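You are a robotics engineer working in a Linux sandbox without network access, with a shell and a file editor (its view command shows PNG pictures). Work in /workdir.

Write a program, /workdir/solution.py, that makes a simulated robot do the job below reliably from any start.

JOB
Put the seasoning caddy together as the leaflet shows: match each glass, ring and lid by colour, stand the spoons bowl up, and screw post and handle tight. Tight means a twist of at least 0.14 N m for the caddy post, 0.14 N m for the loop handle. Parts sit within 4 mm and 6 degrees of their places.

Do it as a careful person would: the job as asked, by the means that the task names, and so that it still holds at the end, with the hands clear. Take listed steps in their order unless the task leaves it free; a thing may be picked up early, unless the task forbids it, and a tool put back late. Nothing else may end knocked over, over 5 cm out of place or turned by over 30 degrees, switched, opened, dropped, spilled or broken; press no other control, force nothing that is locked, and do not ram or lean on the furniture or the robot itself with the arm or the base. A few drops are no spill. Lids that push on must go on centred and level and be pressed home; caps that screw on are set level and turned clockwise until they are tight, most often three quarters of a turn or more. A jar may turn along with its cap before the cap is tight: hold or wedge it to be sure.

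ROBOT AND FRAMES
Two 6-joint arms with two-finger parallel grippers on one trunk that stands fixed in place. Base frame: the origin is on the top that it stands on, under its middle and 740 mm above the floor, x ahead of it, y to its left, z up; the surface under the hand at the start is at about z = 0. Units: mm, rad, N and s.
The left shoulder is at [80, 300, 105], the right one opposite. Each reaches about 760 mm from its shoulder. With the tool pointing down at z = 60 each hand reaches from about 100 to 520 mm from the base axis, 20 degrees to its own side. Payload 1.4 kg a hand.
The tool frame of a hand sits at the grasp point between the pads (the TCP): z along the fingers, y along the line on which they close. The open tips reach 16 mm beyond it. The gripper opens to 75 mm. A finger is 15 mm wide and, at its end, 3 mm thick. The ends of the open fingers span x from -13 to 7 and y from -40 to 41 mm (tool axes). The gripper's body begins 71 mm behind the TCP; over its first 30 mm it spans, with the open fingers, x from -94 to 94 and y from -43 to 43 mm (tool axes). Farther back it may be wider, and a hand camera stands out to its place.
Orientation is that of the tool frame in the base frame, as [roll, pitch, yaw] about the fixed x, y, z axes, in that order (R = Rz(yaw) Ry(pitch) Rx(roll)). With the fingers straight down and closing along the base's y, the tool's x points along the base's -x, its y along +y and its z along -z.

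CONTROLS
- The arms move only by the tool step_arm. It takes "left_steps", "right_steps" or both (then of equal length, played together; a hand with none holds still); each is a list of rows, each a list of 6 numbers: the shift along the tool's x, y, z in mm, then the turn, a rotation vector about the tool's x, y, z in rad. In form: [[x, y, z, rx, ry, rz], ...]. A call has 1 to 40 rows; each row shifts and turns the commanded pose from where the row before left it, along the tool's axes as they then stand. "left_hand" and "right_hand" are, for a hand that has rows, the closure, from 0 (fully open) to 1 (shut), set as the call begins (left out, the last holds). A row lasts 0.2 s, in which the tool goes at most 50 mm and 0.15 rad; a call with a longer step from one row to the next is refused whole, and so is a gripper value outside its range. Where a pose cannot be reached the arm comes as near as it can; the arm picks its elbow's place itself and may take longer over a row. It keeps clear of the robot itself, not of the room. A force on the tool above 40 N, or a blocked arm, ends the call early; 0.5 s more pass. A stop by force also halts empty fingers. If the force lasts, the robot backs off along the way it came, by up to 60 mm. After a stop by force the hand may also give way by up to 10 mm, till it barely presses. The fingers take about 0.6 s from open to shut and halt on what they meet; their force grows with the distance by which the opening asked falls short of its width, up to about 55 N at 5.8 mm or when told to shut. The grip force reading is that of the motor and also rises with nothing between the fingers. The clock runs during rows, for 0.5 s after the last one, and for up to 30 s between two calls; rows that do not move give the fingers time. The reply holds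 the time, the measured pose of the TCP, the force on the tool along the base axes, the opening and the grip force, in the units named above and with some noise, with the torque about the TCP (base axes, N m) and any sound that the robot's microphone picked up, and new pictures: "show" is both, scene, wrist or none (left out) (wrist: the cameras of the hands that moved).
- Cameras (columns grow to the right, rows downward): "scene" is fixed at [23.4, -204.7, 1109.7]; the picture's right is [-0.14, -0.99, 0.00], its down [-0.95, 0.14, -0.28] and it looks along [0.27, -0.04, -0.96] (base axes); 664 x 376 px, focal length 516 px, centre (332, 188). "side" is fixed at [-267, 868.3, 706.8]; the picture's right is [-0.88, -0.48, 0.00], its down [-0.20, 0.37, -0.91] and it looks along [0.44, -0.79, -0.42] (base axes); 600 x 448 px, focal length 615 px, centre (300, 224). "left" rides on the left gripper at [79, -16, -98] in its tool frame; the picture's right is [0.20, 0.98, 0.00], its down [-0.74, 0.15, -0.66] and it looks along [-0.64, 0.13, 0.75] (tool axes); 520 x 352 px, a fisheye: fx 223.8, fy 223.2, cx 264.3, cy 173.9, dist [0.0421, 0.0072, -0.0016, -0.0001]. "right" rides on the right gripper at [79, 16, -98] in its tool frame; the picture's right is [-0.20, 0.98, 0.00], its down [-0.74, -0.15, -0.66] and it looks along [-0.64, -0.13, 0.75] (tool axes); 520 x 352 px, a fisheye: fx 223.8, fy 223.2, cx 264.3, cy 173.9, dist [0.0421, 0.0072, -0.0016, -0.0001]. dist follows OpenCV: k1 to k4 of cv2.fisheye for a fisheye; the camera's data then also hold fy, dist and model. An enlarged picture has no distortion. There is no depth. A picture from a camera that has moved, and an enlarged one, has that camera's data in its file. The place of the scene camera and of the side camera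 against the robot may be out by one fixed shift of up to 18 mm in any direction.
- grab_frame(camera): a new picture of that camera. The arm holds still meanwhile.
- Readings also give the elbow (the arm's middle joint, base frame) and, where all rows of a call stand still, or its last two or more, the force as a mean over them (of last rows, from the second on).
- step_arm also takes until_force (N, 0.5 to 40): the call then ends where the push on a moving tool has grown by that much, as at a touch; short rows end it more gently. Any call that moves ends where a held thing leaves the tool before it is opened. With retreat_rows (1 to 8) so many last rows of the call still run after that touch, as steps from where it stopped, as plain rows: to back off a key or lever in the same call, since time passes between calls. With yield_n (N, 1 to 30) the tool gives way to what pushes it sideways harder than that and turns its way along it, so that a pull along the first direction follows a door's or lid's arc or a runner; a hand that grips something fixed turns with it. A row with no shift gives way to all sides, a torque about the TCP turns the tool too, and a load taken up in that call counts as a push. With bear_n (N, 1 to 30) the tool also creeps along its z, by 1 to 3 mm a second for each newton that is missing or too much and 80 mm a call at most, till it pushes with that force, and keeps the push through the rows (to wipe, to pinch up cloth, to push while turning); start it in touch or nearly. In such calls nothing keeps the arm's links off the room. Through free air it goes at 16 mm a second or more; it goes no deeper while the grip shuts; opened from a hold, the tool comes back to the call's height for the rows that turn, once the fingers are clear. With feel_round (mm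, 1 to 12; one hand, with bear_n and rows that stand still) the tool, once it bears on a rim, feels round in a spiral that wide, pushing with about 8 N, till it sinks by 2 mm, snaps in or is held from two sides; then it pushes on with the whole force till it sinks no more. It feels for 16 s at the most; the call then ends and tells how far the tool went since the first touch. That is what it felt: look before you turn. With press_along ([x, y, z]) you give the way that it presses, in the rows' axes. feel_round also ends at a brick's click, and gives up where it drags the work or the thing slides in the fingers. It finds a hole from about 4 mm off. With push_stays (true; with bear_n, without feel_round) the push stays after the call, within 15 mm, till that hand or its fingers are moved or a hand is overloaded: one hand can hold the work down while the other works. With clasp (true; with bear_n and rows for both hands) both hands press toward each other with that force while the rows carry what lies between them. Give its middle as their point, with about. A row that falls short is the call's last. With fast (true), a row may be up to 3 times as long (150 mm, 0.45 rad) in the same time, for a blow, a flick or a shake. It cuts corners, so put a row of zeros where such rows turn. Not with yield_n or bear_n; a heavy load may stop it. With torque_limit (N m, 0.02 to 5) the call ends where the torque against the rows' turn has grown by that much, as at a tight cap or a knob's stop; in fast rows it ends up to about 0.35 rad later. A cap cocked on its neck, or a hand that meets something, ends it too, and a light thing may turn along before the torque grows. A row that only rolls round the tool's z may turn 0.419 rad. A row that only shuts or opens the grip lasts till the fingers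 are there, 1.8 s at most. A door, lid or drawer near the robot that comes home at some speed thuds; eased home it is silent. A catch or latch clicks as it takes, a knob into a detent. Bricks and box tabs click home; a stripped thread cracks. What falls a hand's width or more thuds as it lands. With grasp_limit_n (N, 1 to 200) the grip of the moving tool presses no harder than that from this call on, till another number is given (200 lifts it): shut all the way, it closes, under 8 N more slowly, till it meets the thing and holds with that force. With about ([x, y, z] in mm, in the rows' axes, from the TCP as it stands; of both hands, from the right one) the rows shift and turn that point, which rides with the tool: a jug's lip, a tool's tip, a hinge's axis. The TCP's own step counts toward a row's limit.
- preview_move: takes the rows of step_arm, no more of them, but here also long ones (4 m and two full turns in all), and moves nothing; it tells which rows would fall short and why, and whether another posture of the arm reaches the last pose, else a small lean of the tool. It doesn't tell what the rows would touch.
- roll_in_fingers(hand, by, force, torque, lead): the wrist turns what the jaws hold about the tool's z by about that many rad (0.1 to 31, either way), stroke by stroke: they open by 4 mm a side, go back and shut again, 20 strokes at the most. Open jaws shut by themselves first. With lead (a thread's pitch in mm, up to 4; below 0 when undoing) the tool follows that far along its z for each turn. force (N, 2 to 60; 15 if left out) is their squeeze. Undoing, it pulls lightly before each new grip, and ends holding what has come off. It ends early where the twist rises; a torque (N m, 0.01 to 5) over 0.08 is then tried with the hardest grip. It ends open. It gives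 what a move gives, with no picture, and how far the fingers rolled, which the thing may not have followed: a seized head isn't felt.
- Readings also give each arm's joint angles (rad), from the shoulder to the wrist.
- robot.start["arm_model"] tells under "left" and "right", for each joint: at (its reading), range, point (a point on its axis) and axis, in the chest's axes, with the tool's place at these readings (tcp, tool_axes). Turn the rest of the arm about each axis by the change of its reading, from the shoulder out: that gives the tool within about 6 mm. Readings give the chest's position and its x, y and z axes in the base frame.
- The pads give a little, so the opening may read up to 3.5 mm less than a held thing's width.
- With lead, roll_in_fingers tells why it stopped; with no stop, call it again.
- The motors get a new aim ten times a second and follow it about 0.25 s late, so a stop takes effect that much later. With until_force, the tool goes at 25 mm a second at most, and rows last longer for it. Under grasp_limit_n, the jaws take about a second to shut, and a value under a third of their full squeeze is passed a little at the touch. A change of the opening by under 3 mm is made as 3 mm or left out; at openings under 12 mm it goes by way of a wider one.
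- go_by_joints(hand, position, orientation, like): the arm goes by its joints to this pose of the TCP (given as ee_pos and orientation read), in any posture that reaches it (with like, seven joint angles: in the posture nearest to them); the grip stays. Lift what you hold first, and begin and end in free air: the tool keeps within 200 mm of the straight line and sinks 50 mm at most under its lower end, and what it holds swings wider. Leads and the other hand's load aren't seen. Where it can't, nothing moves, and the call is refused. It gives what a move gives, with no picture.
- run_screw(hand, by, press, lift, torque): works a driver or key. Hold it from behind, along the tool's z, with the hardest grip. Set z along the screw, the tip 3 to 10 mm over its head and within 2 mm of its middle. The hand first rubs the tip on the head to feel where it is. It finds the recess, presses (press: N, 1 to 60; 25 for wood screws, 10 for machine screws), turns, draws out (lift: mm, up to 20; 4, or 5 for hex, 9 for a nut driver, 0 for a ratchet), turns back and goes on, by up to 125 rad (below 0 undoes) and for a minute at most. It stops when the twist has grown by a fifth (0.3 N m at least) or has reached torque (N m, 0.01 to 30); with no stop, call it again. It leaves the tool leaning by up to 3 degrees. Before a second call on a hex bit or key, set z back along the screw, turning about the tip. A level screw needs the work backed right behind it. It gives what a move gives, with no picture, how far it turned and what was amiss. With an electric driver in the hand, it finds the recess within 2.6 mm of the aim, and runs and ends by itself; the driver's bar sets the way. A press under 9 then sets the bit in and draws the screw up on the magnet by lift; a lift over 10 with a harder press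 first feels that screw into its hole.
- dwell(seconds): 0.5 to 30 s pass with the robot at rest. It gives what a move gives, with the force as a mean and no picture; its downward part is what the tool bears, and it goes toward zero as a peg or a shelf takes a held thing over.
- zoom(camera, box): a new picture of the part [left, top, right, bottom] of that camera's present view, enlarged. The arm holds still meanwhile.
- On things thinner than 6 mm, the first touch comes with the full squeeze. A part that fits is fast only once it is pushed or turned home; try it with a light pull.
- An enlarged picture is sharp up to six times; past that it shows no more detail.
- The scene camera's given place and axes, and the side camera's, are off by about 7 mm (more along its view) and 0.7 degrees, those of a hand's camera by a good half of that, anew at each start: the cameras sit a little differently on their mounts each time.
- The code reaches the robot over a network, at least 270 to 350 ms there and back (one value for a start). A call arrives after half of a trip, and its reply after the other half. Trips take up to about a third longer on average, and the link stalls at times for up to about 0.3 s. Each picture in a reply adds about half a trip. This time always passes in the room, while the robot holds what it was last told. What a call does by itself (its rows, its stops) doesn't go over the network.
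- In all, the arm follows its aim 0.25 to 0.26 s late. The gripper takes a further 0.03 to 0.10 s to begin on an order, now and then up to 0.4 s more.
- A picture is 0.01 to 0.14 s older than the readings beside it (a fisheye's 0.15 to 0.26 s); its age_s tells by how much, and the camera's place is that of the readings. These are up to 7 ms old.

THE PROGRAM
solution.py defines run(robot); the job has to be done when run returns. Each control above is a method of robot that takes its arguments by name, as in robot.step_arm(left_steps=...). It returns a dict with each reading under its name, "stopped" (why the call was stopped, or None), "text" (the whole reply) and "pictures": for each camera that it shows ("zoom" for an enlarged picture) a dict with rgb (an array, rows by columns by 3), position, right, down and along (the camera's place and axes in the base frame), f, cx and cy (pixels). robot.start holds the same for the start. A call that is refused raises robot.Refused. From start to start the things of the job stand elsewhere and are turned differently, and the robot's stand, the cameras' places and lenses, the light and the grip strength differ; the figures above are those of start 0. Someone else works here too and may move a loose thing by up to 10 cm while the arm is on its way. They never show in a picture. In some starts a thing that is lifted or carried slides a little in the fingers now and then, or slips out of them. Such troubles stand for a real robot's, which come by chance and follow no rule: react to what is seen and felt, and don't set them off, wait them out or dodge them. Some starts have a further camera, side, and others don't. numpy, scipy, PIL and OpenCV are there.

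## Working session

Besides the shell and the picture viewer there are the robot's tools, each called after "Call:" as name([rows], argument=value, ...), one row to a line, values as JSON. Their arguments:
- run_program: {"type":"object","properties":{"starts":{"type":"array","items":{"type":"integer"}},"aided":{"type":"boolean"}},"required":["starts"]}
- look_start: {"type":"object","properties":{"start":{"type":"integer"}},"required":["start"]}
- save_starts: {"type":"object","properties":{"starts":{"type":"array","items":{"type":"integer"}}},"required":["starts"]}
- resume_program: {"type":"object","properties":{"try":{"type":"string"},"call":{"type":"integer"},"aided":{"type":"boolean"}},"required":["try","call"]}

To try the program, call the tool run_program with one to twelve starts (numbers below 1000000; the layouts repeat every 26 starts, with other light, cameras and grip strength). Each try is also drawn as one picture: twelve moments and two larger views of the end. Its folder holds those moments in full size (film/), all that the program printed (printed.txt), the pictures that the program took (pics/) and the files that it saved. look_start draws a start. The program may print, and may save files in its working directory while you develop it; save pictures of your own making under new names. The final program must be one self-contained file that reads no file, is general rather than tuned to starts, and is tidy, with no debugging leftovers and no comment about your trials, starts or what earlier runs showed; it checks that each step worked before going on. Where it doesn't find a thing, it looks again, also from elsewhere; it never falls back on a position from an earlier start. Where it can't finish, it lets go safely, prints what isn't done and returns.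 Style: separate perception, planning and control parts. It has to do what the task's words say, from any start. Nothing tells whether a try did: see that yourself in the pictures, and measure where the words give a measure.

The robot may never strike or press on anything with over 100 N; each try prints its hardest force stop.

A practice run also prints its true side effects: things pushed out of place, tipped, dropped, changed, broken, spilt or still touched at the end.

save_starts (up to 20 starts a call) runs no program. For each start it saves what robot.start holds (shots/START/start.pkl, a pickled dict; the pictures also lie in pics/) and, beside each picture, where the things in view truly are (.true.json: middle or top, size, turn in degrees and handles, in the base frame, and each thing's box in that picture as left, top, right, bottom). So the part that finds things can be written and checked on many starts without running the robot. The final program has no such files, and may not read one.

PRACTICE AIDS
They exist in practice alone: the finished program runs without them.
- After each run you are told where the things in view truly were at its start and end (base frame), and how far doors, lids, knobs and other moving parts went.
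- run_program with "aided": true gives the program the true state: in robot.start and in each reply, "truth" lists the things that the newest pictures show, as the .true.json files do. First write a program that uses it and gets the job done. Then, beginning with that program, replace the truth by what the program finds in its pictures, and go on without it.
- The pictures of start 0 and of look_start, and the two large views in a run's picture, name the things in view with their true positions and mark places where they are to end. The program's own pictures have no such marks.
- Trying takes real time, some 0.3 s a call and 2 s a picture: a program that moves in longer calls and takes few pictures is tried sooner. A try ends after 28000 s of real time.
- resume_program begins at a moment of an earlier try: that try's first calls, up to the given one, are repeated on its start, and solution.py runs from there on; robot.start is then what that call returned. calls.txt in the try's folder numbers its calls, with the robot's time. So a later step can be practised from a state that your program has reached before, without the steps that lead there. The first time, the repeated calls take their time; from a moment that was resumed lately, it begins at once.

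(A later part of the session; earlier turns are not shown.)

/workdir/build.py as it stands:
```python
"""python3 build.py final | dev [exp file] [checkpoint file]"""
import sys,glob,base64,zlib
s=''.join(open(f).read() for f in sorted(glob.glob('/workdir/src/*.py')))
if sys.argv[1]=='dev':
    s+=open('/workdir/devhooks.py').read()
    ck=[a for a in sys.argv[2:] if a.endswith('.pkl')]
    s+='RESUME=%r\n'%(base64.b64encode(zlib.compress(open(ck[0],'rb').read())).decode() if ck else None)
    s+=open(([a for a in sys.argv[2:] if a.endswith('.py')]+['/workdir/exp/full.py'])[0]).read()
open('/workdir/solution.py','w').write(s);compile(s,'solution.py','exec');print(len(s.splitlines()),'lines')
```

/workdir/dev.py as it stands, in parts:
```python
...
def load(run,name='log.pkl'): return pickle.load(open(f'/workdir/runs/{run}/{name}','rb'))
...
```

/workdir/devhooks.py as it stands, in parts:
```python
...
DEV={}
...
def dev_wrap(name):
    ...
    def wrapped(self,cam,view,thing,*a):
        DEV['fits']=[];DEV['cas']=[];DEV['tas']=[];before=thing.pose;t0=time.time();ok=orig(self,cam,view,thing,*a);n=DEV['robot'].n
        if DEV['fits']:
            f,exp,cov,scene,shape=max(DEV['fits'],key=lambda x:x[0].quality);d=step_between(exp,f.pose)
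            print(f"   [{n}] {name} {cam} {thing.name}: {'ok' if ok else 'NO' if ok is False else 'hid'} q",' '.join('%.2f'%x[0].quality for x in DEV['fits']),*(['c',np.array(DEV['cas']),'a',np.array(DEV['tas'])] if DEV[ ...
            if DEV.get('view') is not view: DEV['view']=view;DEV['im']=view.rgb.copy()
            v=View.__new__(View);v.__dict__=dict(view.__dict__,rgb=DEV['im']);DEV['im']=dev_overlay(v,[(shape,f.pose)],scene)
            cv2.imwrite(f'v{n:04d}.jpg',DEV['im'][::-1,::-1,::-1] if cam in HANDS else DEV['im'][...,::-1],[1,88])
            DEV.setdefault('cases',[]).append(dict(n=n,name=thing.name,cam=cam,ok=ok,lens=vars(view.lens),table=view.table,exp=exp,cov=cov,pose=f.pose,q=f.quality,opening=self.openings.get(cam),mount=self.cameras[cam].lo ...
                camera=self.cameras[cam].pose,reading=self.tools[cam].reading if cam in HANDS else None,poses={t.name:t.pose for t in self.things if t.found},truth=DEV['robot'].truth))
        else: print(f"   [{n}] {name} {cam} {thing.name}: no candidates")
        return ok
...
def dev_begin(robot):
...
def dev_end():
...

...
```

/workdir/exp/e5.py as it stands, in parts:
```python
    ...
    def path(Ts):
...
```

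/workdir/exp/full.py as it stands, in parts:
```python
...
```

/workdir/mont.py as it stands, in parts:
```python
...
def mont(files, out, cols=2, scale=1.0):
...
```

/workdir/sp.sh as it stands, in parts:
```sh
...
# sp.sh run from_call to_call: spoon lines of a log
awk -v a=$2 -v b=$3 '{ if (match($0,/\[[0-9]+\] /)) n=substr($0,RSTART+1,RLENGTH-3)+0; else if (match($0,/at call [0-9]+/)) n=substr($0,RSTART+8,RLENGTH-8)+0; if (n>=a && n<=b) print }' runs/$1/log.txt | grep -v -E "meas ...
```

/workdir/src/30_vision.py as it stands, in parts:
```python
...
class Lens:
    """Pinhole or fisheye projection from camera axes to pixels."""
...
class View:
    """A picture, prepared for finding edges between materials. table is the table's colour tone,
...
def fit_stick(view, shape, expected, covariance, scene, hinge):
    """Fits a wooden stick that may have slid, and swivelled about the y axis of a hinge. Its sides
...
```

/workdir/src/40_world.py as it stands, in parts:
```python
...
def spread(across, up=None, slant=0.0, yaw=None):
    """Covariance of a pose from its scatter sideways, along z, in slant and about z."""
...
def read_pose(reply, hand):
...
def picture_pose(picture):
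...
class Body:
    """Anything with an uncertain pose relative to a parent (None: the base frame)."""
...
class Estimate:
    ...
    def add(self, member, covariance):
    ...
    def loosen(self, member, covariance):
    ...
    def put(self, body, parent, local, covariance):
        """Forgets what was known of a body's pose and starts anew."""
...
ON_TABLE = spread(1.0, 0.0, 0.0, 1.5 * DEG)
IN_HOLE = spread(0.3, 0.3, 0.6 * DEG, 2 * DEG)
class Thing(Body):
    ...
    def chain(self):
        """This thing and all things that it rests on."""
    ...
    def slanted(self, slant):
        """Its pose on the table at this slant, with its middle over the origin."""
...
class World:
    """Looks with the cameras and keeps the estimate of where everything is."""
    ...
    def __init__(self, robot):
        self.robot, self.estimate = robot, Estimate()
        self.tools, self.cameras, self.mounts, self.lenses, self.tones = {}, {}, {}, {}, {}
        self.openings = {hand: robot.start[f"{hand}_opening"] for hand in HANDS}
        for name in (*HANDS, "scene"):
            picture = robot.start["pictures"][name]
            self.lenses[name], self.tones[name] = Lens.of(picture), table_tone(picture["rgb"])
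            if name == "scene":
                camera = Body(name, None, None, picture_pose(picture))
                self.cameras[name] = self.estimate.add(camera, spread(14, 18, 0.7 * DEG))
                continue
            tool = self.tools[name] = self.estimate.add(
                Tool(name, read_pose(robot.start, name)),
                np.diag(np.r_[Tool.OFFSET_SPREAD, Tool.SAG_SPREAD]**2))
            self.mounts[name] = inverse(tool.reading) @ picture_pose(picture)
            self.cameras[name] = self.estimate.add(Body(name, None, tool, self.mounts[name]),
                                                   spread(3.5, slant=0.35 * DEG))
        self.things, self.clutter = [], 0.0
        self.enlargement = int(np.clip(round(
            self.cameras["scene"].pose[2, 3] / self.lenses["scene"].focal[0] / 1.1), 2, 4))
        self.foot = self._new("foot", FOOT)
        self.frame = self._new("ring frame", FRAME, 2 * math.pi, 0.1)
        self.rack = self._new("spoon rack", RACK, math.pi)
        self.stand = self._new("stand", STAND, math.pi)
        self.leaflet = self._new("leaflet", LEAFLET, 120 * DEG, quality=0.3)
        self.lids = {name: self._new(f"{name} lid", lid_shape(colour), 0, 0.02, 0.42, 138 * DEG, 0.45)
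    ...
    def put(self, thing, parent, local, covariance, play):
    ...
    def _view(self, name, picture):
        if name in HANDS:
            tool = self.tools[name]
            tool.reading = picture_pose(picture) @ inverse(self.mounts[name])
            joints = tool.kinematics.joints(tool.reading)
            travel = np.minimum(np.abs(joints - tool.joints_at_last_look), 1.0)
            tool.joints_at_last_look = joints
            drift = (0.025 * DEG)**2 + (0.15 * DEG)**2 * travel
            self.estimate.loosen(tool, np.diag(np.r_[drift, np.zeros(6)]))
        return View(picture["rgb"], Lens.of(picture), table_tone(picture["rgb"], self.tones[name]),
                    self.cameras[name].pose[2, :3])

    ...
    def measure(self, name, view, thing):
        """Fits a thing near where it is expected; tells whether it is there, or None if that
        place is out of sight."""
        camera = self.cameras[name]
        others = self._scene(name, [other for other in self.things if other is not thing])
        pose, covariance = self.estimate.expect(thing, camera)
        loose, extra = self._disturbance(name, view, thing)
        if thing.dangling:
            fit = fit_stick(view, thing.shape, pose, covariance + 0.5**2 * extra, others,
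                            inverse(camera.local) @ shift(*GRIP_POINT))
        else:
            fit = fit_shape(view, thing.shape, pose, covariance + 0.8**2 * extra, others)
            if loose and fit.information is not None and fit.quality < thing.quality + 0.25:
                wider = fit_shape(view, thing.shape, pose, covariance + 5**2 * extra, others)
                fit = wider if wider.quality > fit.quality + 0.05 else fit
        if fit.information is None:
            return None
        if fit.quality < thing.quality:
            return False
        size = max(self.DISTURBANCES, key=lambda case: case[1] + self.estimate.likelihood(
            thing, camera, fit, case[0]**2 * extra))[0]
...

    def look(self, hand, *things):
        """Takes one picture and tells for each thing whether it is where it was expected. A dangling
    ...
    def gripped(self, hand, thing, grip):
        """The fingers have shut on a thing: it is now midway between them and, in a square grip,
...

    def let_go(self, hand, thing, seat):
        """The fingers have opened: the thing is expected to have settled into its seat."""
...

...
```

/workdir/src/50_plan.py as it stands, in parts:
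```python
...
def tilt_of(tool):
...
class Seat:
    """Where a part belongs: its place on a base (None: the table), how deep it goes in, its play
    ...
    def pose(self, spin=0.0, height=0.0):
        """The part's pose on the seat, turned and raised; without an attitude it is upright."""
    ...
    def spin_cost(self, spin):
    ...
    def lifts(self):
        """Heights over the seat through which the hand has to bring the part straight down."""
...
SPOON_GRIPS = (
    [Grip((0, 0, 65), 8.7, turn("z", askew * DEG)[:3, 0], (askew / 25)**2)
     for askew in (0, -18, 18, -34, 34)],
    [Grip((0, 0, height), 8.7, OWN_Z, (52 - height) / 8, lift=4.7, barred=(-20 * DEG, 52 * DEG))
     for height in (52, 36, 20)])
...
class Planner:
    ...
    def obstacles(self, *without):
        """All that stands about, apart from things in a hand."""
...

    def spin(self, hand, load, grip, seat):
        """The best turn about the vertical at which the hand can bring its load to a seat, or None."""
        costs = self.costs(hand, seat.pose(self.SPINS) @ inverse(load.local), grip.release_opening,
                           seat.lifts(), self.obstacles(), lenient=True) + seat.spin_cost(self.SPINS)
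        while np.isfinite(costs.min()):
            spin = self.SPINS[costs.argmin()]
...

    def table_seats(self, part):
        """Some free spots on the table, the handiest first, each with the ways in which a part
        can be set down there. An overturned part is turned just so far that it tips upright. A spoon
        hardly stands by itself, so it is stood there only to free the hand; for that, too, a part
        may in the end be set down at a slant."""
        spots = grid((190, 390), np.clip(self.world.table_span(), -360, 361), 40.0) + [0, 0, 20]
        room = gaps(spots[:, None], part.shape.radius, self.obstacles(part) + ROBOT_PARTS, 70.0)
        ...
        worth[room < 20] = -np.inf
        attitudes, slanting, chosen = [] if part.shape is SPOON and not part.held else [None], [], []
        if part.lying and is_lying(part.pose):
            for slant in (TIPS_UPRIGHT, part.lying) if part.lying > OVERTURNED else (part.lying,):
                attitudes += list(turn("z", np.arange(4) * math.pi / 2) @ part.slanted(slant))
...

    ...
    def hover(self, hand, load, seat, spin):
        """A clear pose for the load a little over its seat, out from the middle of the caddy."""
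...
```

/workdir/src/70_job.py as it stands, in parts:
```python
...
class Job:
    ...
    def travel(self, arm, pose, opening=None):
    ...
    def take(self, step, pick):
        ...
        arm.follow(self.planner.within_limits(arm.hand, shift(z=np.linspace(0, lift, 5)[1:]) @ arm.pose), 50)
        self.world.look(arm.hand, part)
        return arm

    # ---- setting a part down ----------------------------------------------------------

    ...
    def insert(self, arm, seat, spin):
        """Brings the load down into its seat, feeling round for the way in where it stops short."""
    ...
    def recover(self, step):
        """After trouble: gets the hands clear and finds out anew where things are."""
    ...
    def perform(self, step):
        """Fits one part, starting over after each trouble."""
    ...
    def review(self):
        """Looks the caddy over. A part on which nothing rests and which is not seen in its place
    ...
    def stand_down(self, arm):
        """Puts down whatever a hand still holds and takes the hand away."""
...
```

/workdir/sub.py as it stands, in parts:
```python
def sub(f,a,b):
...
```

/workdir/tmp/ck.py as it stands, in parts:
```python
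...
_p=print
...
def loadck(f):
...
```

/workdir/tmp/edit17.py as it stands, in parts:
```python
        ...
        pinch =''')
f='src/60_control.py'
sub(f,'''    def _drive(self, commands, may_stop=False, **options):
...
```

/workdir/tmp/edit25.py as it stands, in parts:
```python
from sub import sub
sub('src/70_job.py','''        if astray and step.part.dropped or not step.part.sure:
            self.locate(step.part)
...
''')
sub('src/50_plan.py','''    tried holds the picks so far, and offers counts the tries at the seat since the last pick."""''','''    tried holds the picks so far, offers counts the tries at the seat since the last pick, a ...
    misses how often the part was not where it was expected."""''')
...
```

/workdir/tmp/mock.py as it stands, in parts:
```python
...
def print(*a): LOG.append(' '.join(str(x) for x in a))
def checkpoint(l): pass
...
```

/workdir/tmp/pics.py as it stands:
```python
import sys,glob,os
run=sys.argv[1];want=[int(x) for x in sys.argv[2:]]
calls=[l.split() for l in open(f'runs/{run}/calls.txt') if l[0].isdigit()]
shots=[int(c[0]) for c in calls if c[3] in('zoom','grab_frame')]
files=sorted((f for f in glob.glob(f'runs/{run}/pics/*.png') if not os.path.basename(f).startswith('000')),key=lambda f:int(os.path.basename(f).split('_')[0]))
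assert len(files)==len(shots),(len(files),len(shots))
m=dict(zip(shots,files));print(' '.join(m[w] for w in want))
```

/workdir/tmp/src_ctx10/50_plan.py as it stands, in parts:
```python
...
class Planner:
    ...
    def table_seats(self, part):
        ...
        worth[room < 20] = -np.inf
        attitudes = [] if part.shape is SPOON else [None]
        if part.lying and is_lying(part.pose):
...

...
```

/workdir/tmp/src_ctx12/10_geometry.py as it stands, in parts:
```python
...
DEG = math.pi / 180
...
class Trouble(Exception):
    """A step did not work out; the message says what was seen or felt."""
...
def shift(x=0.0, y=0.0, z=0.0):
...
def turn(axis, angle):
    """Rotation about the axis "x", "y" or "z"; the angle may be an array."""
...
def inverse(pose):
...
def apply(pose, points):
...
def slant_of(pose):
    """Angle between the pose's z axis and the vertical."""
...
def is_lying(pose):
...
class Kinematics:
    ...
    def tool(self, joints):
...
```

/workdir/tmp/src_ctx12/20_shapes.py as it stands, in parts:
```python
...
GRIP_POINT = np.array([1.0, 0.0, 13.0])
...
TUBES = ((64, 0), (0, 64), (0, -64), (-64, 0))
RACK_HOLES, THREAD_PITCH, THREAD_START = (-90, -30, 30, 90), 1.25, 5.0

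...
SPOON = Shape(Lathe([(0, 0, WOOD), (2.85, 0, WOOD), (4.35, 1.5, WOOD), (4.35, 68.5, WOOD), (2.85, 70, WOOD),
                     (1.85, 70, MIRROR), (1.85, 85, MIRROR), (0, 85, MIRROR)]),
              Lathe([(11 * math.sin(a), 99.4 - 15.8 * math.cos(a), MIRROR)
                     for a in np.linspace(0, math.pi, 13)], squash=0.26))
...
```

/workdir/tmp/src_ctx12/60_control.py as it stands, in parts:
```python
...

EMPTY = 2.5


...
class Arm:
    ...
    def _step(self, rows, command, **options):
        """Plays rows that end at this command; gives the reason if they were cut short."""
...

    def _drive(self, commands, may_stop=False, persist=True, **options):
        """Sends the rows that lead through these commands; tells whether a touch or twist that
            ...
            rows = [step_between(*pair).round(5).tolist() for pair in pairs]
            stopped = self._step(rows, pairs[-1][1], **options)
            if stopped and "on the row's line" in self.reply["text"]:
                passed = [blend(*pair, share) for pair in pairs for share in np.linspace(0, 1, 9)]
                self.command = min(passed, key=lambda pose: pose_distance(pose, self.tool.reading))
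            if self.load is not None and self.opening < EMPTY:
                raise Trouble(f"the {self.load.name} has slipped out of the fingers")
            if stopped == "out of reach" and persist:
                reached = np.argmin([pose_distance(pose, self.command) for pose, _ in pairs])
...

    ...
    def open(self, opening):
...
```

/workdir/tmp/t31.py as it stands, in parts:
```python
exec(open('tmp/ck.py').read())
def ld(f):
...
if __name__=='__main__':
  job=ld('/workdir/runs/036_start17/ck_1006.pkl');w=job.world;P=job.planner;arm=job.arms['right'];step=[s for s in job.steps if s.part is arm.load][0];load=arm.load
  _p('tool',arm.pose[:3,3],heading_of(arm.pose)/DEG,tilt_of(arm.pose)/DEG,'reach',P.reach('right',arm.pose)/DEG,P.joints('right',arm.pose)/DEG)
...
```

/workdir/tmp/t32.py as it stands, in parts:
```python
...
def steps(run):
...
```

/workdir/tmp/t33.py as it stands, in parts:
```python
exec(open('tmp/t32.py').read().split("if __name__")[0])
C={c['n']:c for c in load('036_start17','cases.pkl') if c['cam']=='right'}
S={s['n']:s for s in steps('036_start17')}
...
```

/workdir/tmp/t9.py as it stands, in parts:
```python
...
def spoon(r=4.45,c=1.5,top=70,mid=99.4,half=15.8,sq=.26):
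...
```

```bash
cd /workdir; sed -n 205,306p src/30_vision.py; grep -n -A6 "^def spread" src/*.py; grep -n "GRIP_POINT =" src/*.py
```

```text
def edge_motion(lens, edges, pose):
    """How far each edge moves along its normal for a small step of the part."""
    moved = lens.project(apply(pose @ twist(np.eye(6) * 1e-4), edges.points))
    return ((moved - edges.pixels) * edges.normals).sum(axis=-1).T / 1e-4


@dataclass
class Fit:
    """What one picture says of a part's pose in camera axes.

    information and pull describe the measurement alone, as a Gaussian over steps from the fitted
    pose. support tells for each of the model's edges how clearly it was found, if at all."""
    pose: np.ndarray
    information: np.ndarray = None
    pull: np.ndarray = None
    edges: Edges = None
    support: np.ndarray = None

    @property
    def quality(self):
        """The share of the model's edges that were found."""
        return 0.0 if self.support is None else np.mean(self.support > 0)


def rough_fit(view, shape, pose, covariance, scene):
    """Tries many poses drawn from the expected spread and closes in on the best one."""
    random = np.random.default_rng(0)
    root = np.linalg.cholesky(covariance)
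    best = np.zeros((1, 6))
    for count, spread in ((5000, 1.5), (2000, 0.35), (1000, 0.12)):
        centre = pose @ twist(root @ best[0])
        edges = visible_edges(view, shape, centre, scene, spacing=3.0)
        if len(edges.points) < 8:
            return centre
        few = random.permutation(len(edges.points))[:110]
        edges = Edges(*(column[few] for column in vars(edges).values()))
        draws = best[random.integers(len(best), size=count)] + spread * random.normal(size=(count, 6))
        draws[:len(best)] = best
        pixels = view.lens.project(apply(pose @ twist(draws @ root.T), edges.points))
        contrast, agreement = view.evidence(edges, pixels.swapaxes(0, 1), 1.5)
        score = (agreement * contrast / (contrast + 25)).mean(axis=0)
        best = draws[np.argsort(0.01 * score.max() * (draws**2).sum(axis=1) - score)[:12]]
    return pose @ twist(root @ best[0])


def match_edges(view, edges, tolerance):
    """Offset along its normal to the picture edge that suits each model edge, and its weight."""
    offsets = np.arange(-2.5 * tolerance - 1, 2.5 * tolerance + 1.01, 0.5)
    pixels = edges.pixels[:, None] + edges.normals[:, None] * offsets[:, None]
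    contrast, agreement = view.evidence(edges, pixels, 0.5)
    before, here, after = contrast[:, :-2], contrast[:, 1:-1], contrast[:, 2:]
    peak = (here >= before) & (here > after)
    exact = offsets[1:-1] + 0.25 * peak * (before - after) / np.minimum(
        before - 2 * here + after, -1e-6)
    weight = peak * agreement[:, 1:-1] * here / (here + 12) * np.exp(-0.5 * (exact / tolerance)**2)
    rows, best = np.arange(len(weight)), weight.argmax(axis=1)
    return exact[rows, best], weight[rows, best]


def fine_fit(view, shape, expected, covariance, scene, pose, tolerance):
    """Draws a model from a pose onto the picture's edges, which lie within a tolerance (pixels).

    A seventh unknown swells the outline evenly, so that blur does not pass for nearness."""
    prior = np.zeros((7, 7))
    prior[:6, :6], prior[6, 6] = np.linalg.inv(covariance), 1 / 0.35**2
    for tolerance in np.geomspace(tolerance, 1.3, 3 + int(tolerance / 2.5)):
        edges = visible_edges(view, shape, pose, scene)
        if len(edges.points) < 12:
            return Fit(expected)
        offsets, weights = match_edges(view, edges, tolerance)
        motion = np.c_[edge_motion(view.lens, edges, pose), np.ones(len(offsets))]
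        noise = (0.25 * tolerance)**2 * max(1.0, weights.sum() / 25)
        strayed, step = np.r_[step_between(expected, pose), 0], np.zeros(7)
        for _ in range(6):
            misfit = offsets - motion @ step
            weighted = motion.T * weights / (1 + (misfit / (0.4 * tolerance))**2) / noise
            step = np.linalg.solve(weighted @ motion + prior, weighted @ offsets - prior @ strayed)
        pose = pose @ twist(step[:6])
    needed = np.where((edges.inner >= STEEL) | (edges.inner == edges.outer), 0.06, 0.1)
    joint = weighted @ motion
    information = joint[:6, :6] - np.outer(joint[6, :6], joint[6, :6]) / (joint[6, 6] + prior[6, 6])
    return Fit(pose, information, weighted[:6] @ (offsets - motion @ step), edges,
               weights * (weights > needed) * (np.abs(misfit) < 1.0))


def fit_shape(view, shape, expected, covariance, scene):
    """Fits a part's model to the picture, near its expected pose (camera axes)."""
    edges = visible_edges(view, shape, expected, scene)
    if len(edges.points) < 12:
        return Fit(expected)
    motion = edge_motion(view.lens, edges, expected)
    spread = math.sqrt(np.einsum("ij,jk,ik->i", motion, covariance, motion).max())
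    pose, tolerance = expected, max(2.0, 1.5 * spread)
    if spread > 3:
        size = shape.radius * view.lens.focal[0] / norm(apply(expected, shape.centre))
        factor = int(np.clip(min(size / 45, spread / 4), 1, 4))
        pose = rough_fit(view.reduced(factor), shape, expected, covariance, scene)
        tolerance = 2.0 + 1.5 * factor
    return fine_fit(view, shape, expected, covariance, scene, pose, tolerance)

src/40_world.py:7:def spread(across, up=None, slant=0.0, yaw=None):
src/40_world.py-8-    """Covariance of a pose from its scatter sideways, along z, in slant and about z."""
src/40_world.py-9-    up, yaw = across if up is None else up, slant if yaw is None else yaw
src/40_world.py-10-    return np.diag(np.square([across, across, up, slant, slant, yaw]) + 1e-10)
src/40_world.py-11-
src/40_world.py-12-
src/40_world.py-13-def resting(thing, pose, across, up, slant, yaw):
src/20_shapes.py:225:GRIP_POINT = np.array([1.0, 0.0, 13.0])
```

```bash
cd /workdir; cp -r src tmp/src_ctx13a; cat > tmp/edit26.py <<'EOF'
from sub import sub
W='src/40_world.py'
sub(W,'self.tools, self.cameras, self.mounts, self.lenses, self.tones = {}, {}, {}, {}, {}','self.tools, self.cameras, self.lenses, self.tones = {}, {}, {}, {}')
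sub(W,'''            self.mounts[name] = inverse(tool.reading) @ picture_pose(picture)
            self.cameras[name] = self.estimate.add(Body(name, None, tool, self.mounts[name]),
                                                   spread(3.5, slant=0.35 * DEG))
''','''            camera = Body(name, None, tool, inverse(tool.reading) @ picture_pose(picture))
            self.cameras[name] = self.estimate.add(camera, spread(3.5, slant=0.35 * DEG))
''')
sub(W,'''            tool.reading = picture_pose(picture) @ inverse(self.mounts[name])
''','')
sub(W,'''        if thing.dangling:
            fit = fit_stick(''','''        if thing.dangling and thing.sure:
            fit = fit_stick(''')
sub(W,'fit = wider if wider.quality > fit.quality + 0.05 else fit','fit = wider if wider.quality > fit.quality + 0.05 * len(thing.chain()) else fit')
sub(W,'''    def let_go(self, hand, thing, seat):''','''    def slid(self, hand, spoon, grip):
        """A spoon has slid down in the fingers, by an unknown way, till they caught it by the bowl.
        Gives the grip that they now have on it."""
        grip = replace(grip, point=(0, 0, BOWL_END), square=False)
        spoon.local = spoon.local @ shift(z=apply(inverse(spoon.local), GRIP_POINT)[2] - BOWL_END)
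        self.gripped(hand, spoon, grip)
        self.estimate.loosen(spoon, spread(0, 12.0))
        spoon.sure = False
        return grip

    def let_go(self, hand, thing, seat):''')
sub('src/20_shapes.py','RACK_HOLES, THREAD_PITCH, THREAD_START = (-90, -30, 30, 90), 1.25, 5.0','RACK_HOLES, BOWL_END, THREAD_PITCH, THREAD_START = (-90, -30, 30, 90), 105.0, 1.25, 5.0')
C='src/60_control.py'
sub(C,'EMPTY = 2.5\n','# Below these openings the fingers hold nothing, and no more than the bowl of a spoon.\nEMPTY, THIN = 2.5, 5.5\n')
sub(C,'''    def _drive(self, commands''','''    def _check_grip(self, before):
        """Tells from the opening, and from what it was before, whether the load is still held as it was."""
        if self.opening < EMPTY:
            raise Trouble(f"the {self.load.name} has slipped out of the fingers")
        if self.load.dangling and self.opening < THIN <= before:
            self.grip = self.world.slid(self.hand, self.load, self.grip)
            raise Trouble(f"the {self.load.name} has slid down in the fingers")

    def _drive(self, commands''')
sub(C,'''            stopped = self._step(rows, pairs[-1][1], **options)
''','''            opening, stopped = self.opening, self._step(rows, pairs[-1][1], **options)
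''')
sub(C,'''            if self.load is not None and self.opening < EMPTY:
                raise Trouble(f"the {self.load.name} has slipped out of the fingers")
''','''            if self.load is not None:
                self._check_grip(opening)
''')
P='src/50_plan.py'
sub(P,'''    def spin(self, hand, load, grip, seat):
        """The best turn about the vertical at which the hand can bring its load to a seat, or None."""
        costs = self.costs(hand, seat.pose(self.SPINS) @ inverse(load.local), grip.release_opening,
                           seat.lifts(), self.obstacles(), lenient=True) + seat.spin_cost(self.SPINS)
''','''    def spin_costs(self, hand, load, grip, seat, spins):
        """Cost of setting the load on a seat at each of these turns about the vertical."""
        return self.costs(hand, seat.pose(spins) @ inverse(load.local), grip.release_opening,
                          seat.lifts(), self.obstacles(), lenient=True) + seat.spin_cost(spins)

    def spin(self, hand, load, grip, seat):
        """The best turn at which the hand can bring its load to a seat, or None."""
        costs = self.spin_costs(hand, load, grip, seat, self.SPINS)
''')
sub(P,'''A spoon
        hardly stands by itself, so it is stood there only to free the hand; for that, too, a part
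        may in the end be set down at a slant."""''','''A spoon
        hardly stands by itself, so it is laid down, and stood there only to free the hand; for that,
        too, a part may in the end be set down at a slant."""''')
sub(P,'''        if part.lying and is_lying(part.pose):
            for slant in''','''        if part.dangling:
            attitudes = [*(part.slanted(part.lying) @ turn("z", np.arange(4) * math.pi / 2)), None]
        elif part.lying and is_lying(part.pose):
            for slant in''')
sub(P,'[] if part.shape is SPOON and not part.held else [None]','[] if part.shape is SPOON else [None]')
J='src/70_job.py'
sub(J,'''            self.world.look(arm.hand, part)
            ahead =''','''            self.world.look(arm.hand, part)
            if not part.sure or np.isinf(self.planner.spin_costs(arm.hand, part, arm.grip, seat, np.array([spin]))):
                break
            ahead =''')
EOF
python3 -c "import sys;sys.path.insert(0,'/workdir');exec(open('tmp/edit26.py').read())" && cat > tmp/t38.py <<'EOF'
exec(open('tmp/ck.py').read())
import subprocess
job=loadck('/workdir/runs/036_start17/ck_1006.pkl');w=job.world;P=job.planner;arm=job.arms['right'];load=arm.load
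for seat in list(P.table_seats(load))[:10]:
    t0=time.time();sp=P.spin('right',load,arm.grip,seat)
    _p(np.round(seat.place),slant_of(seat.pose())/DEG,sp if sp is None else (round(sp/DEG),round(tilt_of(seat.pose(sp)@inverse(load.local))/DEG)),'%.1f'%(time.time()-t0))
C={c['n']:c for c in pickle.load(open('runs/036_start17/cases.pkl','rb')) if c['name']=='spoon 2' and c['cam']=='right'}
ns=[570,573,592,611,630];F=subprocess.check_output(['python3','tmp/pics.py','036_start17',*map(str,ns)]).decode().split();ims=[]
for n,f in zip(ns,F):
    c=C[n];job=loadck('/workdir/runs/036_start17/ck_0561.pkl');w=job.world;sp=w.spoons[1];tool=w.tools['right']
    tool.reading=c['reading'];w.openings['right']=3.8;w.cameras['right'].local=c['mount']
    w.put(sp,tool,c['mount']@c['exp'],spread(1),IN_HOLE);w.slid('right',sp,SPOON_GRIPS[0][0])
    view=View(cv2.imread(f)[...,::-1].copy(),Lens(**c['lens']),c['table'],w.cameras['right'].pose[2,:3])
    DEV['robot']=type('R',(),dict(n=n,truth=c['truth']))();DEV['job']=job
    ok=World.measure(w,'right',view,sp);_p(n,ok,'grip at',apply(inverse(sp.local),GRIP_POINT),'slant',slant_of(sp.pose)/DEG)
    ims.append(f'v{n:04d}.jpg')
os.system('python3 mont.py tmp/a.png 5 0.45 '+' '.join(ims)+'; rm v0*.jpg')
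EOF
python3 tmp/t38.py 2>&1 | sed -E 's/ +/ /g' | cut -c1-170
```

```text
[ 310. -240. 0.] 90.0 (5, -1) 0.1
[ 310. -240. 0.] 90.0 None 0.0
[ 310. -240. 0.] 90.0 None 0.0
[ 310. -240. 0.] 90.0 None 0.0
[ 310. -240. 0.] 0.0 None 0.0
[310. 240. 0.] 90.0 None 0.0
[310. 240. 0.] 90.0 None 0.0
[310. 240. 0.] 90.0 None 0.0
[310. 240. 0.] 90.0 None 0.0
[310. 240. 0.] 0.0 None 0.0
 [570] measure right spoon 2: ok q 0.91 d [-4.3 -2.7 -4.7] [2.1 0.9 0.1] m5 slant 2.8 T[ 307 -418 98] y-71 t1 err[ -4.5 -12.1 -1. ]
570 True grip at [ -0.69 -0.11 110.08] slant 2.7608869193999857
 [573] measure right spoon 2: ok q 0.86 d [ 5.4 2.7 -4.7] [ 2.4 1.5 -0.9] m6 slant 3.0 T[208 8 144] y96 t3 err[ 1.1 -1.2 0.8]
573 True grip at [ -0.72 -0.11 110.24] slant 2.9594383495510197
 [592] measure right spoon 2: ok q 0.83 d [ 4.7 -7.8 -7. ] [ 1.7 -3.5 -1.6] m9 slant 3.5 T[210 3 143] y96 t11 err[ 1.4 3.5 -2.7]
592 True grip at [ -0.68 -0.15 113.21] slant 3.4683801727511647
 [611] measure right spoon 2: ok q 0.83 d [ 4.9 -9.5 -6.2] [ 1.8 -4.3 -1.4] m10 slant 4.2 T[210 4 143] y96 t12 err[ 1.6 2.7 -2.5]
611 True grip at [ -0.78 -0.12 112.97] slant 4.17646298322333
 [630] measure right spoon 2: ok q 0.83 d [ 5.2 -10.2 -6.5] [ 2. -4.7 -1.6] m11 slant 4.5 T[214 3 143] y95 t12 err[ 1.4 3.5 -3.4]
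630 True grip at [ -0.66 -0.11 113.36] slant 4.4925861184015945
```

```bash
cd /workdir; python3 - <<'EOF'
exec(open('tmp/t32.py').read().split("if __name__")[0])
S={s['n']:s for s in steps('036_start17')}
R=read_pose(S[568]['reply'],'right').round(5).tolist()
open('exp/slid.py','w').write('R568=np.array(%r)\n'%R+'''
def run(robot):
    job=dev_begin(robot);w=job.world;DEV['robot'].n=569
    try:
        try:
            arm=job.arms['right'];step=next(s for s in job.steps if not s.done);grip=SPOON_GRIPS[0][0]
            arm.tool.reading=R568;w.gripped('right',step.part,grip);arm.load,arm.grip=step.part,grip
            arm.reply=robot.start;arm.command=arm.tool.reading=read_pose(robot.start,'right');w.openings['right']=arm.opening
            try: arm._check_grip(7.4)
            except Trouble as t: print('Trouble:',t);job.recover(step)
            job.perform(step)
            step=job.steps[-1]
            for spot in ((330,-230),(250,-200),(400,-200)):
                checkpoint('drop cycle');step.done=False;step.tried=[];part=step.part
                pick=job.planner.pick(step,part.pose,step.seat);arm=job.take(step,pick)
                seat=Seat(None,(*spot,25.),0.,ON_TABLE,());spin=job.planner.spin(arm.hand,part,arm.grip,seat)
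                job.travel(arm,job.planner.hover(arm.hand,part,seat,spin))
                arm.open(25.);arm.open(0.);print('DROPPED',part.name,part.pose[:3,3]);job.recover(step);step.tried=[]
                job.perform(step)
            checkpoint('review');job.review()
        except Trouble: print(traceback.format_exc())
        for arm in job.arms.values(): job.stand_down(arm)
        checkpoint('end')
    except Exception: print(traceback.format_exc())
    finally: dev_end()
''')
EOF
timeout 200 python3 tmp/mock.py "[17]" "[0]" | cut -c1-420; python3 build.py dev exp/slid.py runs/036_start17/ck_0561.pkl
```

```text
17 0 OK t1025 rf:l15 g9 | p:l20 g18 | gg:r20 g14 | rg:r25 g14 | wg:r20 g14 | yg:l30 g12 | gl:r25 g11 | rl:r20 g11 | wl:r15 g12 | yl:r50 g8 | lh:l25 g26 | s4:r30 g4 | s3:r30 g4 | s2:r30 g5 | s1:r30 g4 | rev g40
2787 lines
```

Call:
resume_program(try="036_start17", call=569, aided=true)

```text
start 17: the program ran to its end; ended at 2709 s after 475 calls; force stops 0; side effects: none; picture: runs/037_start17/film.png
truly, at the start (base frame, mm): caddy foot middle [312.0, 21.0, 40.0], turned -115.0 degrees; chilli flakes glass middle [460.0, -148.0, 38.0], turned -85.0 degrees; red lid middle [476.0, -268.0, 15.0], turned -65.0 degrees; seasoning spoon middle [253.0, -438.0, 63.0], turned -70.0 degrees; sugar glass middle [346.0, -187.0, 38.0], turned -93.0 degrees; white lid middle [364.0, -279.0, 15.0], turned -118.0 degrees; seasoning spoon middle [309.0, -417.0, 63.0], turned -70.0 degrees; fish sauce glass middle [251.0, 220.0, 38.0], turned -90.0 degrees; yellow lid middle [153.0, 283.0, 15.0], turned -80.0 degrees; seasoning spoon middle [366.0, -397.0, 63.0], turned -70.0 degrees; vinegar glass middle [197.0, -156.0, 38.0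], turned -67.0 degrees; green lid middle [265.0, -261.0, 15.0], turned -105.0 degrees; seasoning spoon middle [422.0, -376.0, 63.0], turned -70.0 degrees; ring frame middle [395.0, 251.0, 26.0], turned -91.0 degrees; caddy post middle [413.0, 404.0, 44.0], turned -67.0 degrees; loop handle middle [501.0, 441.0, 51.0], turned -67.0 degrees
truly, at the end (base frame, mm): caddy foot middle [312.0, 20.0, 40.0], turned -112.0 degrees; chilli flakes glass middle [343.0, 55.0, 54.0], turned -61.0 degrees; red lid middle [343.0, 56.0, 100.0], turned -15.0 degrees; seasoning spoon middle [319.0, -58.0, 55.0], turned 57.0 degrees; sugar glass middle [345.0, -11.0, 54.0], turned -9.0 degrees; white lid middle [346.0, -10.0, 100.0], turned -74.0 degrees; seasoning spoon middle [248.0, 16.0, 78.0], turned 63.0 degrees; fish sauce glass middle [280.0, -15.0, 54.0], turned -105.0 degrees; yellow lid middle [280.0, -14.0, 100.0], turned 176.0 degrees; seasoning spoon middle [376.0, 23.0, 78.0], turned 74.0 degrees; vinegar glass middle [279.0, 51.0, 54.0], turned -32.0 degrees; green lid middle [278.0, 52.0, 100.0], turned -21.0 degrees; seasoning spoon middle [309.0, 84.0, 78.0], turned 33.0 degrees; ring frame middle [312.0, 20.0, 42.0], turned -87.0 degrees; caddy post middle [312.0, 20.0, 100.0], turned -143.0 degrees; loop handle middle [312.0, 20.0, 159.0], turned -139.0 degrees
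```

```bash
cd /workdir; grep -E "^(Trouble|DROPPED|pick|== check|Traceback|real|offset|DISPLAY|width|<run)|spoon [12]:" runs/037_start17/log.txt | sed -E 's/ +/ /g; s/measure //; s/\[ /[/g; s/ c \[.* a \[[^]]*\]//; s/q ([0-9.]+ ){5,}/q … /; s/ d \[[^]]*\] \[[^]]*\]//; s/ force.*//; s/offset /o/; s/ slant / s/' | awk '/^o\[/{printf "%s ",$0;f=1;next}{if(f)print "";f=0;print}' | cut -c1-200 | head -150
```

```text
Trouble: the spoon 2 has slid down in the fingers
DISPLAY [-119.93 -3.96 110. ]
 [576] right spoon 2: ok q 0.90 m4 s2.7 T[126 2 181] y61 t4 err[5.4 -2.7 2.9]
o[-18.03 -2.31 61.1 ] s0.3 o[0.31 -2.41 39.82] s0.1 o[1.38 -0.43 38.33] s0.3 o[-1.31 -0.12 38.01] s0.2 o[-0.84 -1.71 37.03] s0.4 o[0.15 0.36 18.01] s0.4 
 [594] right spoon 2: ok q 0.76 0.85 m1 s1.2 T[248 16 78] y63 t0 err[1.2 -7.2 0.2]
o[-0.24 0.39 -0. ] s1.2 
== checkpoint drop cycle at call 594, clock 1310.7, real 105
pick spoon 1 right [0 0 65] 8.7 289 25 7.0
 [597] right spoon 1: ok q 0.80 m1 s1.9 T[253 -438 63] y-70 t0 err[-7.1 -9.1 -0.1]
 [600] right spoon 1: ok q 0.84 m1 s1.7 T[253 -438 63] y-70 t0 err[-7. -9. -0.1]
width 7.4 40.2
 [604] right spoon 1: hid q 0.00 m0 s1.7 T[252 -439 140] y-70 t1 err[-5.3 -8. 0.5]
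DROPPED spoon 1 [328.31 -230.77 46.77]
DISPLAY [4.3 -119.92 110. ]
 [611] right spoon 1: hid q 0.00 m0 s0.3 T[321 -172 139] y56 t3 err[-0.7 -2.1 46.5]
o[1.1 -20.9 57.95] s0.2 o[1.63 -2.35 41.23] s0.5 o[2.5 -0.16 41.04] s0.6 o[3.62 2.71 40.55] s0.9 o[2.63 3.71 40.44] s0.8 o[5.4 4.07 40.76] s1.6 
DISPLAY [4.34 -119.92 110. ]
 [630] right spoon 1: hid q 0.00 m0 s0.7 T[318 -173 141] y55 t12 err[3.4 4.1 44.7]
o[-0.29 -16.67 60.87] s1.0 o[1. 0.2 39.57] s0.2 o[3.73 2.79 22.39] s0.9 
 [641] right spoon 1: NO q 0.24 0.39 m5 s0.5 T[319 -58 55] y57 t22 err[-3.2 6.6 22.8]
Trouble: the spoon 1 is not seen where it should be.
 [654] right spoon 1: NO q 0.34 0.32 m5 s0.5 T[319 -58 55] y57 t22 err[-3.2 5.8 22.8]
 [656] right spoon 1: NO q 0.26 0.35 m12 s0.5 T[319 -58 55] y57 t22 err[-3.3 5.8 22.8]
 [658] right spoon 1: NO q 0.38 0.35 m10 s0.5 T[319 -58 55] y57 t22 err[-3.2 5.7 22.8]
 [665] search scene spoon 1: NO q … m5 s0.5 T[319 -58 55] y57 t22 err[-3.2 5.4 22.8]
 [672] search scene spoon 1: ok q … m17 s1.8 T[309 84 78] y33 t0 err[105.7 340.6 -9.1]
 [674] search left spoon 1: NO q … m10 s1.8 T[309 84 78] y33 t0 err[105.7 340.6 -9.1]
 [674] left spoon 1: NO q 0.28 0.28 m3 s1.8 T[309 84 78] y33 t0 err[105.7 340.6 -9.1]
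 [675] search left spoon 1: NO q … m5 s1.8 T[309 84 78] y33 t0 err[105.7 340.6 -9.1]
 [677] search left spoon 1: NO q … m10 s1.8 T[309 84 78] y33 t0 err[105.7 340.6 -9.1]
 [677] left spoon 1: NO q 0.05 0.03 m9 s1.8 T[309 84 78] y33 t0 err[105.7 340.6 -9.1]
 [678] search left spoon 1: NO q … m21 s1.8 T[309 84 78] y33 t0 err[105.7 340.6 -9.1]
 [680] search left spoon 1: ok q … m0 s89.2 T[309 84 78] y33 t0 err[117.7 355. -74.4]
 [682] left spoon 1: ok q 0.62 0.63 m2 s90.7 T[309 84 78] y33 t0 err[124.3 352.9 -74.6]
Trouble: no hand can take the spoon 1 where it seems to be.
 [692] search scene spoon 1: ok q … m2 s3.3 T[309 84 78] y33 t0 err[154.9 283. -18.6]
 [694] search left spoon 1: NO q … m7 s3.3 T[309 84 78] y33 t0 err[154.9 283. -18.6]
 [694] left spoon 1: NO q 0.15 0.34 m21 s3.3 T[309 84 78] y33 t0 err[154.9 283. -18.6]
 [695] search left spoon 1: NO q … m0 s3.3 T[309 84 78] y33 t0 err[154.9 283. -18.6]
 [697] search left spoon 1: NO q … m7 s3.3 T[309 84 78] y33 t0 err[154.9 283. -18.6]
 [697] left spoon 1: NO q 0.06 0.09 m4 s3.3 T[309 84 78] y33 t0 err[154.9 283. -18.6]
 [698] search left spoon 1: NO q … m2 s3.3 T[309 84 78] y33 t0 err[154.9 283. -18.6]
 [700] search left spoon 1: NO q … m7 s3.3 T[309 84 78] y33 t0 err[154.9 283. -18.6]
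 [700] left spoon 1: NO q 0.07 0.09 m6 s3.3 T[309 84 78] y33 t0 err[154.9 283. -18.6]
 [701] search left spoon 1: NO q … m0 s3.3 T[309 84 78] y33 t0 err[154.9 283. -18.6]
 [708] search scene spoon 1: ok q … m2 s1.7 T[309 84 78] y33 t0 err[122.2 270.6 -16.6]
 [710] search left spoon 1: NO q … m1 s1.7 T[309 84 78] y33 t0 err[122.2 270.6 -16.6]
 [710] left spoon 1: NO q 0.28 0.17 m22 s1.7 T[309 84 78] y33 t0 err[122.2 270.6 -16.6]
 [711] search left spoon 1: NO q … m0 s1.7 T[309 84 78] y33 t0 err[122.2 270.6 -16.6]
 [713] search left spoon 1: NO q … m3 s1.7 T[309 84 78] y33 t0 err[122.2 270.6 -16.6]
 [713] left spoon 1: NO q 0.10 0.17 m9 s1.7 T[309 84 78] y33 t0 err[122.2 270.6 -16.6]
 [714] search left spoon 1: NO q … m18 s1.7 T[309 84 78] y33 t0 err[122.2 270.6 -16.6]
 [716] search left spoon 1: NO q … m2 s1.7 T[309 84 78] y33 t0 err[122.2 270.6 -16.6]
 [716] left spoon 1: NO q 0.06 0.10 m15 s1.7 T[309 84 78] y33 t0 err[122.2 270.6 -16.6]
 [717] search left spoon 1: NO q … m4 s1.7 T[309 84 78] y33 t0 err[122.2 270.6 -16.6]
Trouble: the spoon 1 is not seen where it should be.
 [727] search scene spoon 1: ok q … m3 s2.6 T[309 84 78] y33 t0 err[234.2 380.3 -16.5]
 [729] search left spoon 1: NO q … m23 s2.6 T[309 84 78] y33 t0 err[234.2 380.3 -16.5]
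 [729] left spoon 1: NO q 0.00 0.06 m19 s2.6 T[309 84 78] y33 t0 err[234.2 380.3 -16.5]
 [730] search left spoon 1: NO q … m2 s2.6 T[309 84 78] y33 t0 err[234.2 380.3 -16.5]
 [732] search left spoon 1: NO q … m32 s2.6 T[309 84 78] y33 t0 err[234.2 380.3 -16.5]
 [732] left spoon 1: NO q 0.02 0.02 m10 s2.6 T[309 84 78] y33 t0 err[234.2 380.3 -16.5]
 [733] search left spoon 1: NO q … m1 s2.6 T[309 84 78] y33 t0 err[234.2 380.3 -16.5]
 [735] search left spoon 1: NO q … m0 s2.6 T[309 84 78] y33 t0 err[234.2 380.3 -16.5]
 [735] left spoon 1: NO q 0.06 0.11 m19 s2.6 T[309 84 78] y33 t0 err[234.2 380.3 -16.5]
 [736] search left spoon 1: NO q … m0 s2.6 T[309 84 78] y33 t0 err[234.2 380.3 -16.5]
 [743] search scene spoon 1: NO q … m0 s2.6 T[309 84 78] y33 t0 err[234.2 380.3 -16.5]
 [750] search scene spoon 1: NO q … m19 s2.6 T[309 84 78] y33 t0 err[234.3 380.3 -16.5]
 [751] search left spoon 1: NO q … m1 s2.6 T[309 84 78] y33 t0 err[234.3 380.3 -16.5]
 [759] search scene spoon 1: ok q … m0 s90.0 T[319 -58 55] y57 t22 err[-54. -485.7 -51.2]
 [761] search right spoon 1: NO q … m4 s90.0 T[319 -58 55] y57 t22 err[-54. -485.7 -51.2]
 [761] right spoon 1: NO q 0.04 0.04 m20 s90.0 T[319 -58 55] y57 t22 err[-54. -485.7 -51.2]
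 [762] search right spoon 1: NO q … m2 s90.0 T[319 -58 55] y57 t22 err[-54. -485.7 -51.2]
 [764] search right spoon 1: NO q 0.04 0.15 m34 s90.0 T[319 -58 55] y57 t22 err[-54. -485.7 -51.2]
 [764] right spoon 1: NO q 0.01 0.06 m17 s90.0 T[319 -58 55] y57 t22 err[-54. -485.7 -51.2]
 [765] search right spoon 1: NO q … m2 s90.0 T[319 -58 55] y57 t22 err[-54. -485.7 -51.2]
 [767] search right spoon 1: NO q … m5 s90.0 T[319 -58 55] y57 t22 err[-54. -485.7 -51.2]
 [767] right spoon 1: NO q 0.04 0.03 m0 s90.0 T[319 -58 55] y57 t22 err[-54. -485.7 -51.2]
 [768] search right spoon 1: NO q … m20 s90.0 T[319 -58 55] y57 t22 err[-54. -485.7 -51.2]
Trouble: the spoon 1 is not seen where it should be.
 [777] search scene spoon 1: NO q … m8 s90.0 T[319 -58 55] y57 t22 err[-54. -485.7 -51.2]
 [779] search right spoon 1: no candidates
 [779] right spoon 1: NO q 0.01 0.02 m15 s90.0 T[319 -58 55] y57 t22 err[-54. -485.7 -51.2]
 [780] search right spoon 1: NO q … m0 s90.0 T[319 -58 55] y57 t22 err[-54. -485.7 -51.2]
 [782] search right spoon 1: no candidates
 [782] right spoon 1: NO q 0.03 0.05 m18 s90.0 T[319 -58 55] y57 t22 err[-54. -485.7 -51.2]
 [783] search right spoon 1: NO q … m0 s90.0 T[319 -58 55] y57 t22 err[-54. -485.7 -51.2]
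 [785] search right spoon 1: NO q 0.08 m3 s90.0 T[319 -58 55] y57 t22 err[-54. -485.7 -51.2]
 [785] right spoon 1: NO q 0.05 0.07 m11 s90.0 T[319 -58 55] y57 t22 err[-54. -485.7 -51.2]
 [786] search right spoon 1: NO q … m5 s90.0 T[319 -58 55] y57 t22 err[-54. -485.7 -51.2]
 [793] search scene spoon 1: NO q … m9 s90.0 T[319 -58 55] y57 t22 err[-54. -485.7 -51.2]
 [800] search scene spoon 1: NO q … m23 s90.0 T[319 -58 55] y57 t22 err[-54. -485.8 -51.2]
 [801] search left spoon 1: NO q 0.00 m0 s90.0 T[319 -58 55] y57 t22 err[-54. -485.8 -51.2]
 [809] search scene spoon 1: NO q … m17 s90.0 T[319 -58 55] y57 t22 err[-54. -485.8 -51.2]
 [810] search right spoon 1: NO q … m0 s90.0 T[319 -58 55] y57 t22 err[-54.4 -485.4 -51.2]
 [819] search scene spoon 1: NO q … m25 s90.0 T[319 -58 55] y57 t22 err[-54.3 -485.4 -51.2]
 [820] search left spoon 1: NO q 0.44 0.35 m32 s90.0 T[319 -58 55] y57 t22 err[-53.9 -485.4 -51.2]
 [829] search scene spoon 1: NO q … m35 s90.0 T[319 -58 55] y57 t22 err[-53.9 -485.4 -51.2]
 [830] search right spoon 1: NO q 0.28 0.74 m1 s90.0 T[319 -58 55] y57 t22 err[-53.9 -485.2 -51.2]
 [839] search scene spoon 1: NO q … m25 s90.0 T[319 -58 55] y57 t22 err[-53.9 -485.1 -51.2]
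 [840] search left spoon 1: NO q 0.25 0.20 0.23 m2 s90.0 T[319 -58 55] y57 t22 err[-53.9 -485.1 -51.2]
 [848] search scene spoon 1: NO q … m0 s90.0 T[319 -58 55] y57 t22 err[-53.9 -485.1 -51.2]
 [849] search right spoon 1: NO q 0.12 m0 s90.0 T[319 -58 55] y57 t22 err[-54.1 -485. -51.2]
Trouble: the spoon 1 is not seen where it should be.
 [859] search scene spoon 1: NO q … m6 s90.0 T[319 -58 55] y57 t22 err[-54.1 -485. -51.2]
 [861] search right spoon 1: no candidates
 [861] right spoon 1: NO q 0.03 0.03 m15 s90.0 T[319 -58 55] y57 t22 err[-54.1 -485. -51.2]
 [862] search right spoon 1: NO q … m3 s90.0 T[319 -58 55] y57 t22 err[-54.1 -485. -51.2]
 [864] search right spoon 1: no candidates
 [864] right spoon 1: NO q 0.02 0.05 m15 s90.0 T[319 -58 55] y57 t22 err[-54.1 -485. -51.2]
 [865] search right spoon 1: NO q … m8 s90.0 T[319 -58 55] y57 t22 err[-54.1 -485. -51.2]
 [867] search right spoon 1: NO q … m2 s90.0 T[319 -58 55] y57 t22 err[-54.1 -485. -51.2]
 [867] right spoon 1: NO q 0.03 0.06 m21 s90.0 T[319 -58 55] y57 t22 err[-54.1 -485. -51.2]
 [868] search right spoon 1: ok q … m18 s27.1 T[319 -58 55] y57 t22 err[-49. -349.5 -3.1]
 [870] right spoon 1: NO q 0.19 0.22 m2 s27.1 T[319 -58 55] y57 t22 err[-49. -349.5 -3.1]
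 [871] search right spoon 1: ok q … m1 s89.9 T[319 -58 55] y57 t22 err[-47.8 -346.7 -51.1]
Trouble: no hand can take the spoon 1 where it seems to be.
 [881] search scene spoon 1: NO q … m6 s89.9 T[319 -58 55] y57 t22 err[-47.8 -346.7 -51.1]
 [883] search right spoon 1: ok q … m0 s89.6 T[319 -58 55] y57 t22 err[-33.8 -339.5 -47.2]
 [885] right spoon 1: NO q 0.48 0.45 m1 s89.6 T[319 -58 55] y57 t22 err[-33.8 -339.5 -47.2]
 [886] search right spoon 1: ok q … m1 s94.9 T[319 -58 55] y57 t22 err[-37.7 -337.3 -44.8]
 [888] right spoon 1: ok q 0.70 0.75 m2 s97.9 T[319 -58 55] y57 t22 err[-36.8 -343.3 -40.6]
Trouble: no hand can take the spoon 1 where it seems to be.
 [898] search scene spoon 1: ok q … m1 s1.6 T[309 84 78] y33 t0 err[240.8 321.3 -12.4]
 [900] search left spoon 1: NO q … m38 s1.6 T[309 84 78] y33 t0 err[240.8 321.3 -12.4]
 [900] left spoon 1: NO q 0.07 0.19 m32 s1.6 T[309 84 78] y33 t0 err[240.8 321.3 -12.4]
 [901] search left spoon 1: NO q … m9 s1.6 T[309 84 78] y33 t0 err[240.8 321.3 -12.4]
 [903] search left spoon 1: NO q … m0 s1.6 T[309 84 78] y33 t0 err[240.8 321.3 -12.4]
 [903] left spoon 1: NO q 0.12 0.17 m9 s1.6 T[309 84 78] y33 t0 err[240.8 321.3 -12.4]
 [904] search left spoon 1: NO q … m15 s1.6 T[309 84 78] y33 t0 err[240.8 321.3 -12.4]
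 [906] search left spoon 1: NO q … m7 s1.6 T[309 84 78] y33 t0 err[240.8 321.3 -12.4]
 [906] left spoon 1: NO q 0.01 0.04 m3 s1.6 T[309 84 78] y33 t0 err[240.8 321.3 -12.4]
 [907] search left spoon 1: NO q … m0 s1.6 T[309 84 78] y33 t0 err[240.8 321.3 -12.4]
 [914] search scene spoon 1: NO q … m24 s1.6 T[309 84 78] y33 t0 err[240.8 321.3 -12.4]
 [921] search scene spoon 1: ok q … m3 s2.1 T[309 84 78] y33 t0 err[107.5 341. -9.2]
 [923] search left spoon 1: NO q … m0 s2.1 T[309 84 78] y33 t0 err[107.5 341. -9.2]
 [923] left spoon 1: NO q 0.29 0.28 m2 s2.1 T[309 84 78] y33 t0 err[107.5 341. -9.2]
 [924] search left spoon 1: NO q … m4 s2.1 T[309 84 78] y33 t0 err[107.5 341. -9.2]
 [926] search left spoon 1: NO q … m36 s2.1 T[309 84 78] y33 t0 err[107.5 341. -9.2]
 [926] left spoon 1: NO q 0.03 0.01 m2 s2.1 T[309 84 78] y33 t0 err[107.5 341. -9.2]
 [927] search left spoon 1: NO q … m20 s2.1 T[309 84 78] y33 t0 err[107.5 341. -9.2]
 [929] search left spoon 1: ok q … m0 s80.9 T[309 84 78] y33 t0 err[177.7 378.2 -75.3]
 [931] left spoon 1: NO q 0.43 0.38 m5 s80.9 T[309 84 78] y33 t0 err[177.7 378.2 -75.3]
 [932] search left spoon 1: ok q … m10 s90.6 T[309 84 78] y33 t0 err[127.8 391.8 -73.8]
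pick spoon 1 left [0 0 52] 8.7 26 20 6.2
 [935] left spoon 1: ok q 0.00 0.66 m31 s89.2 T[309 84 78] y33 t0 err[135.7 365.6 -72.6]
 [938] left spoon 1: ok q 0.52 0.40 m3 s89.4 T[309 84 78] y33 t0 err[134.4 362.8 -72.4]
width 0.0 12.2
Trouble: the fingers shut to 0 mm on the spoon 1.
 [952] search scene spoon 1: ok q … m0 s93.1 T[309 84 78] y33 t0 err[139.5 281.1 -72. ]
```

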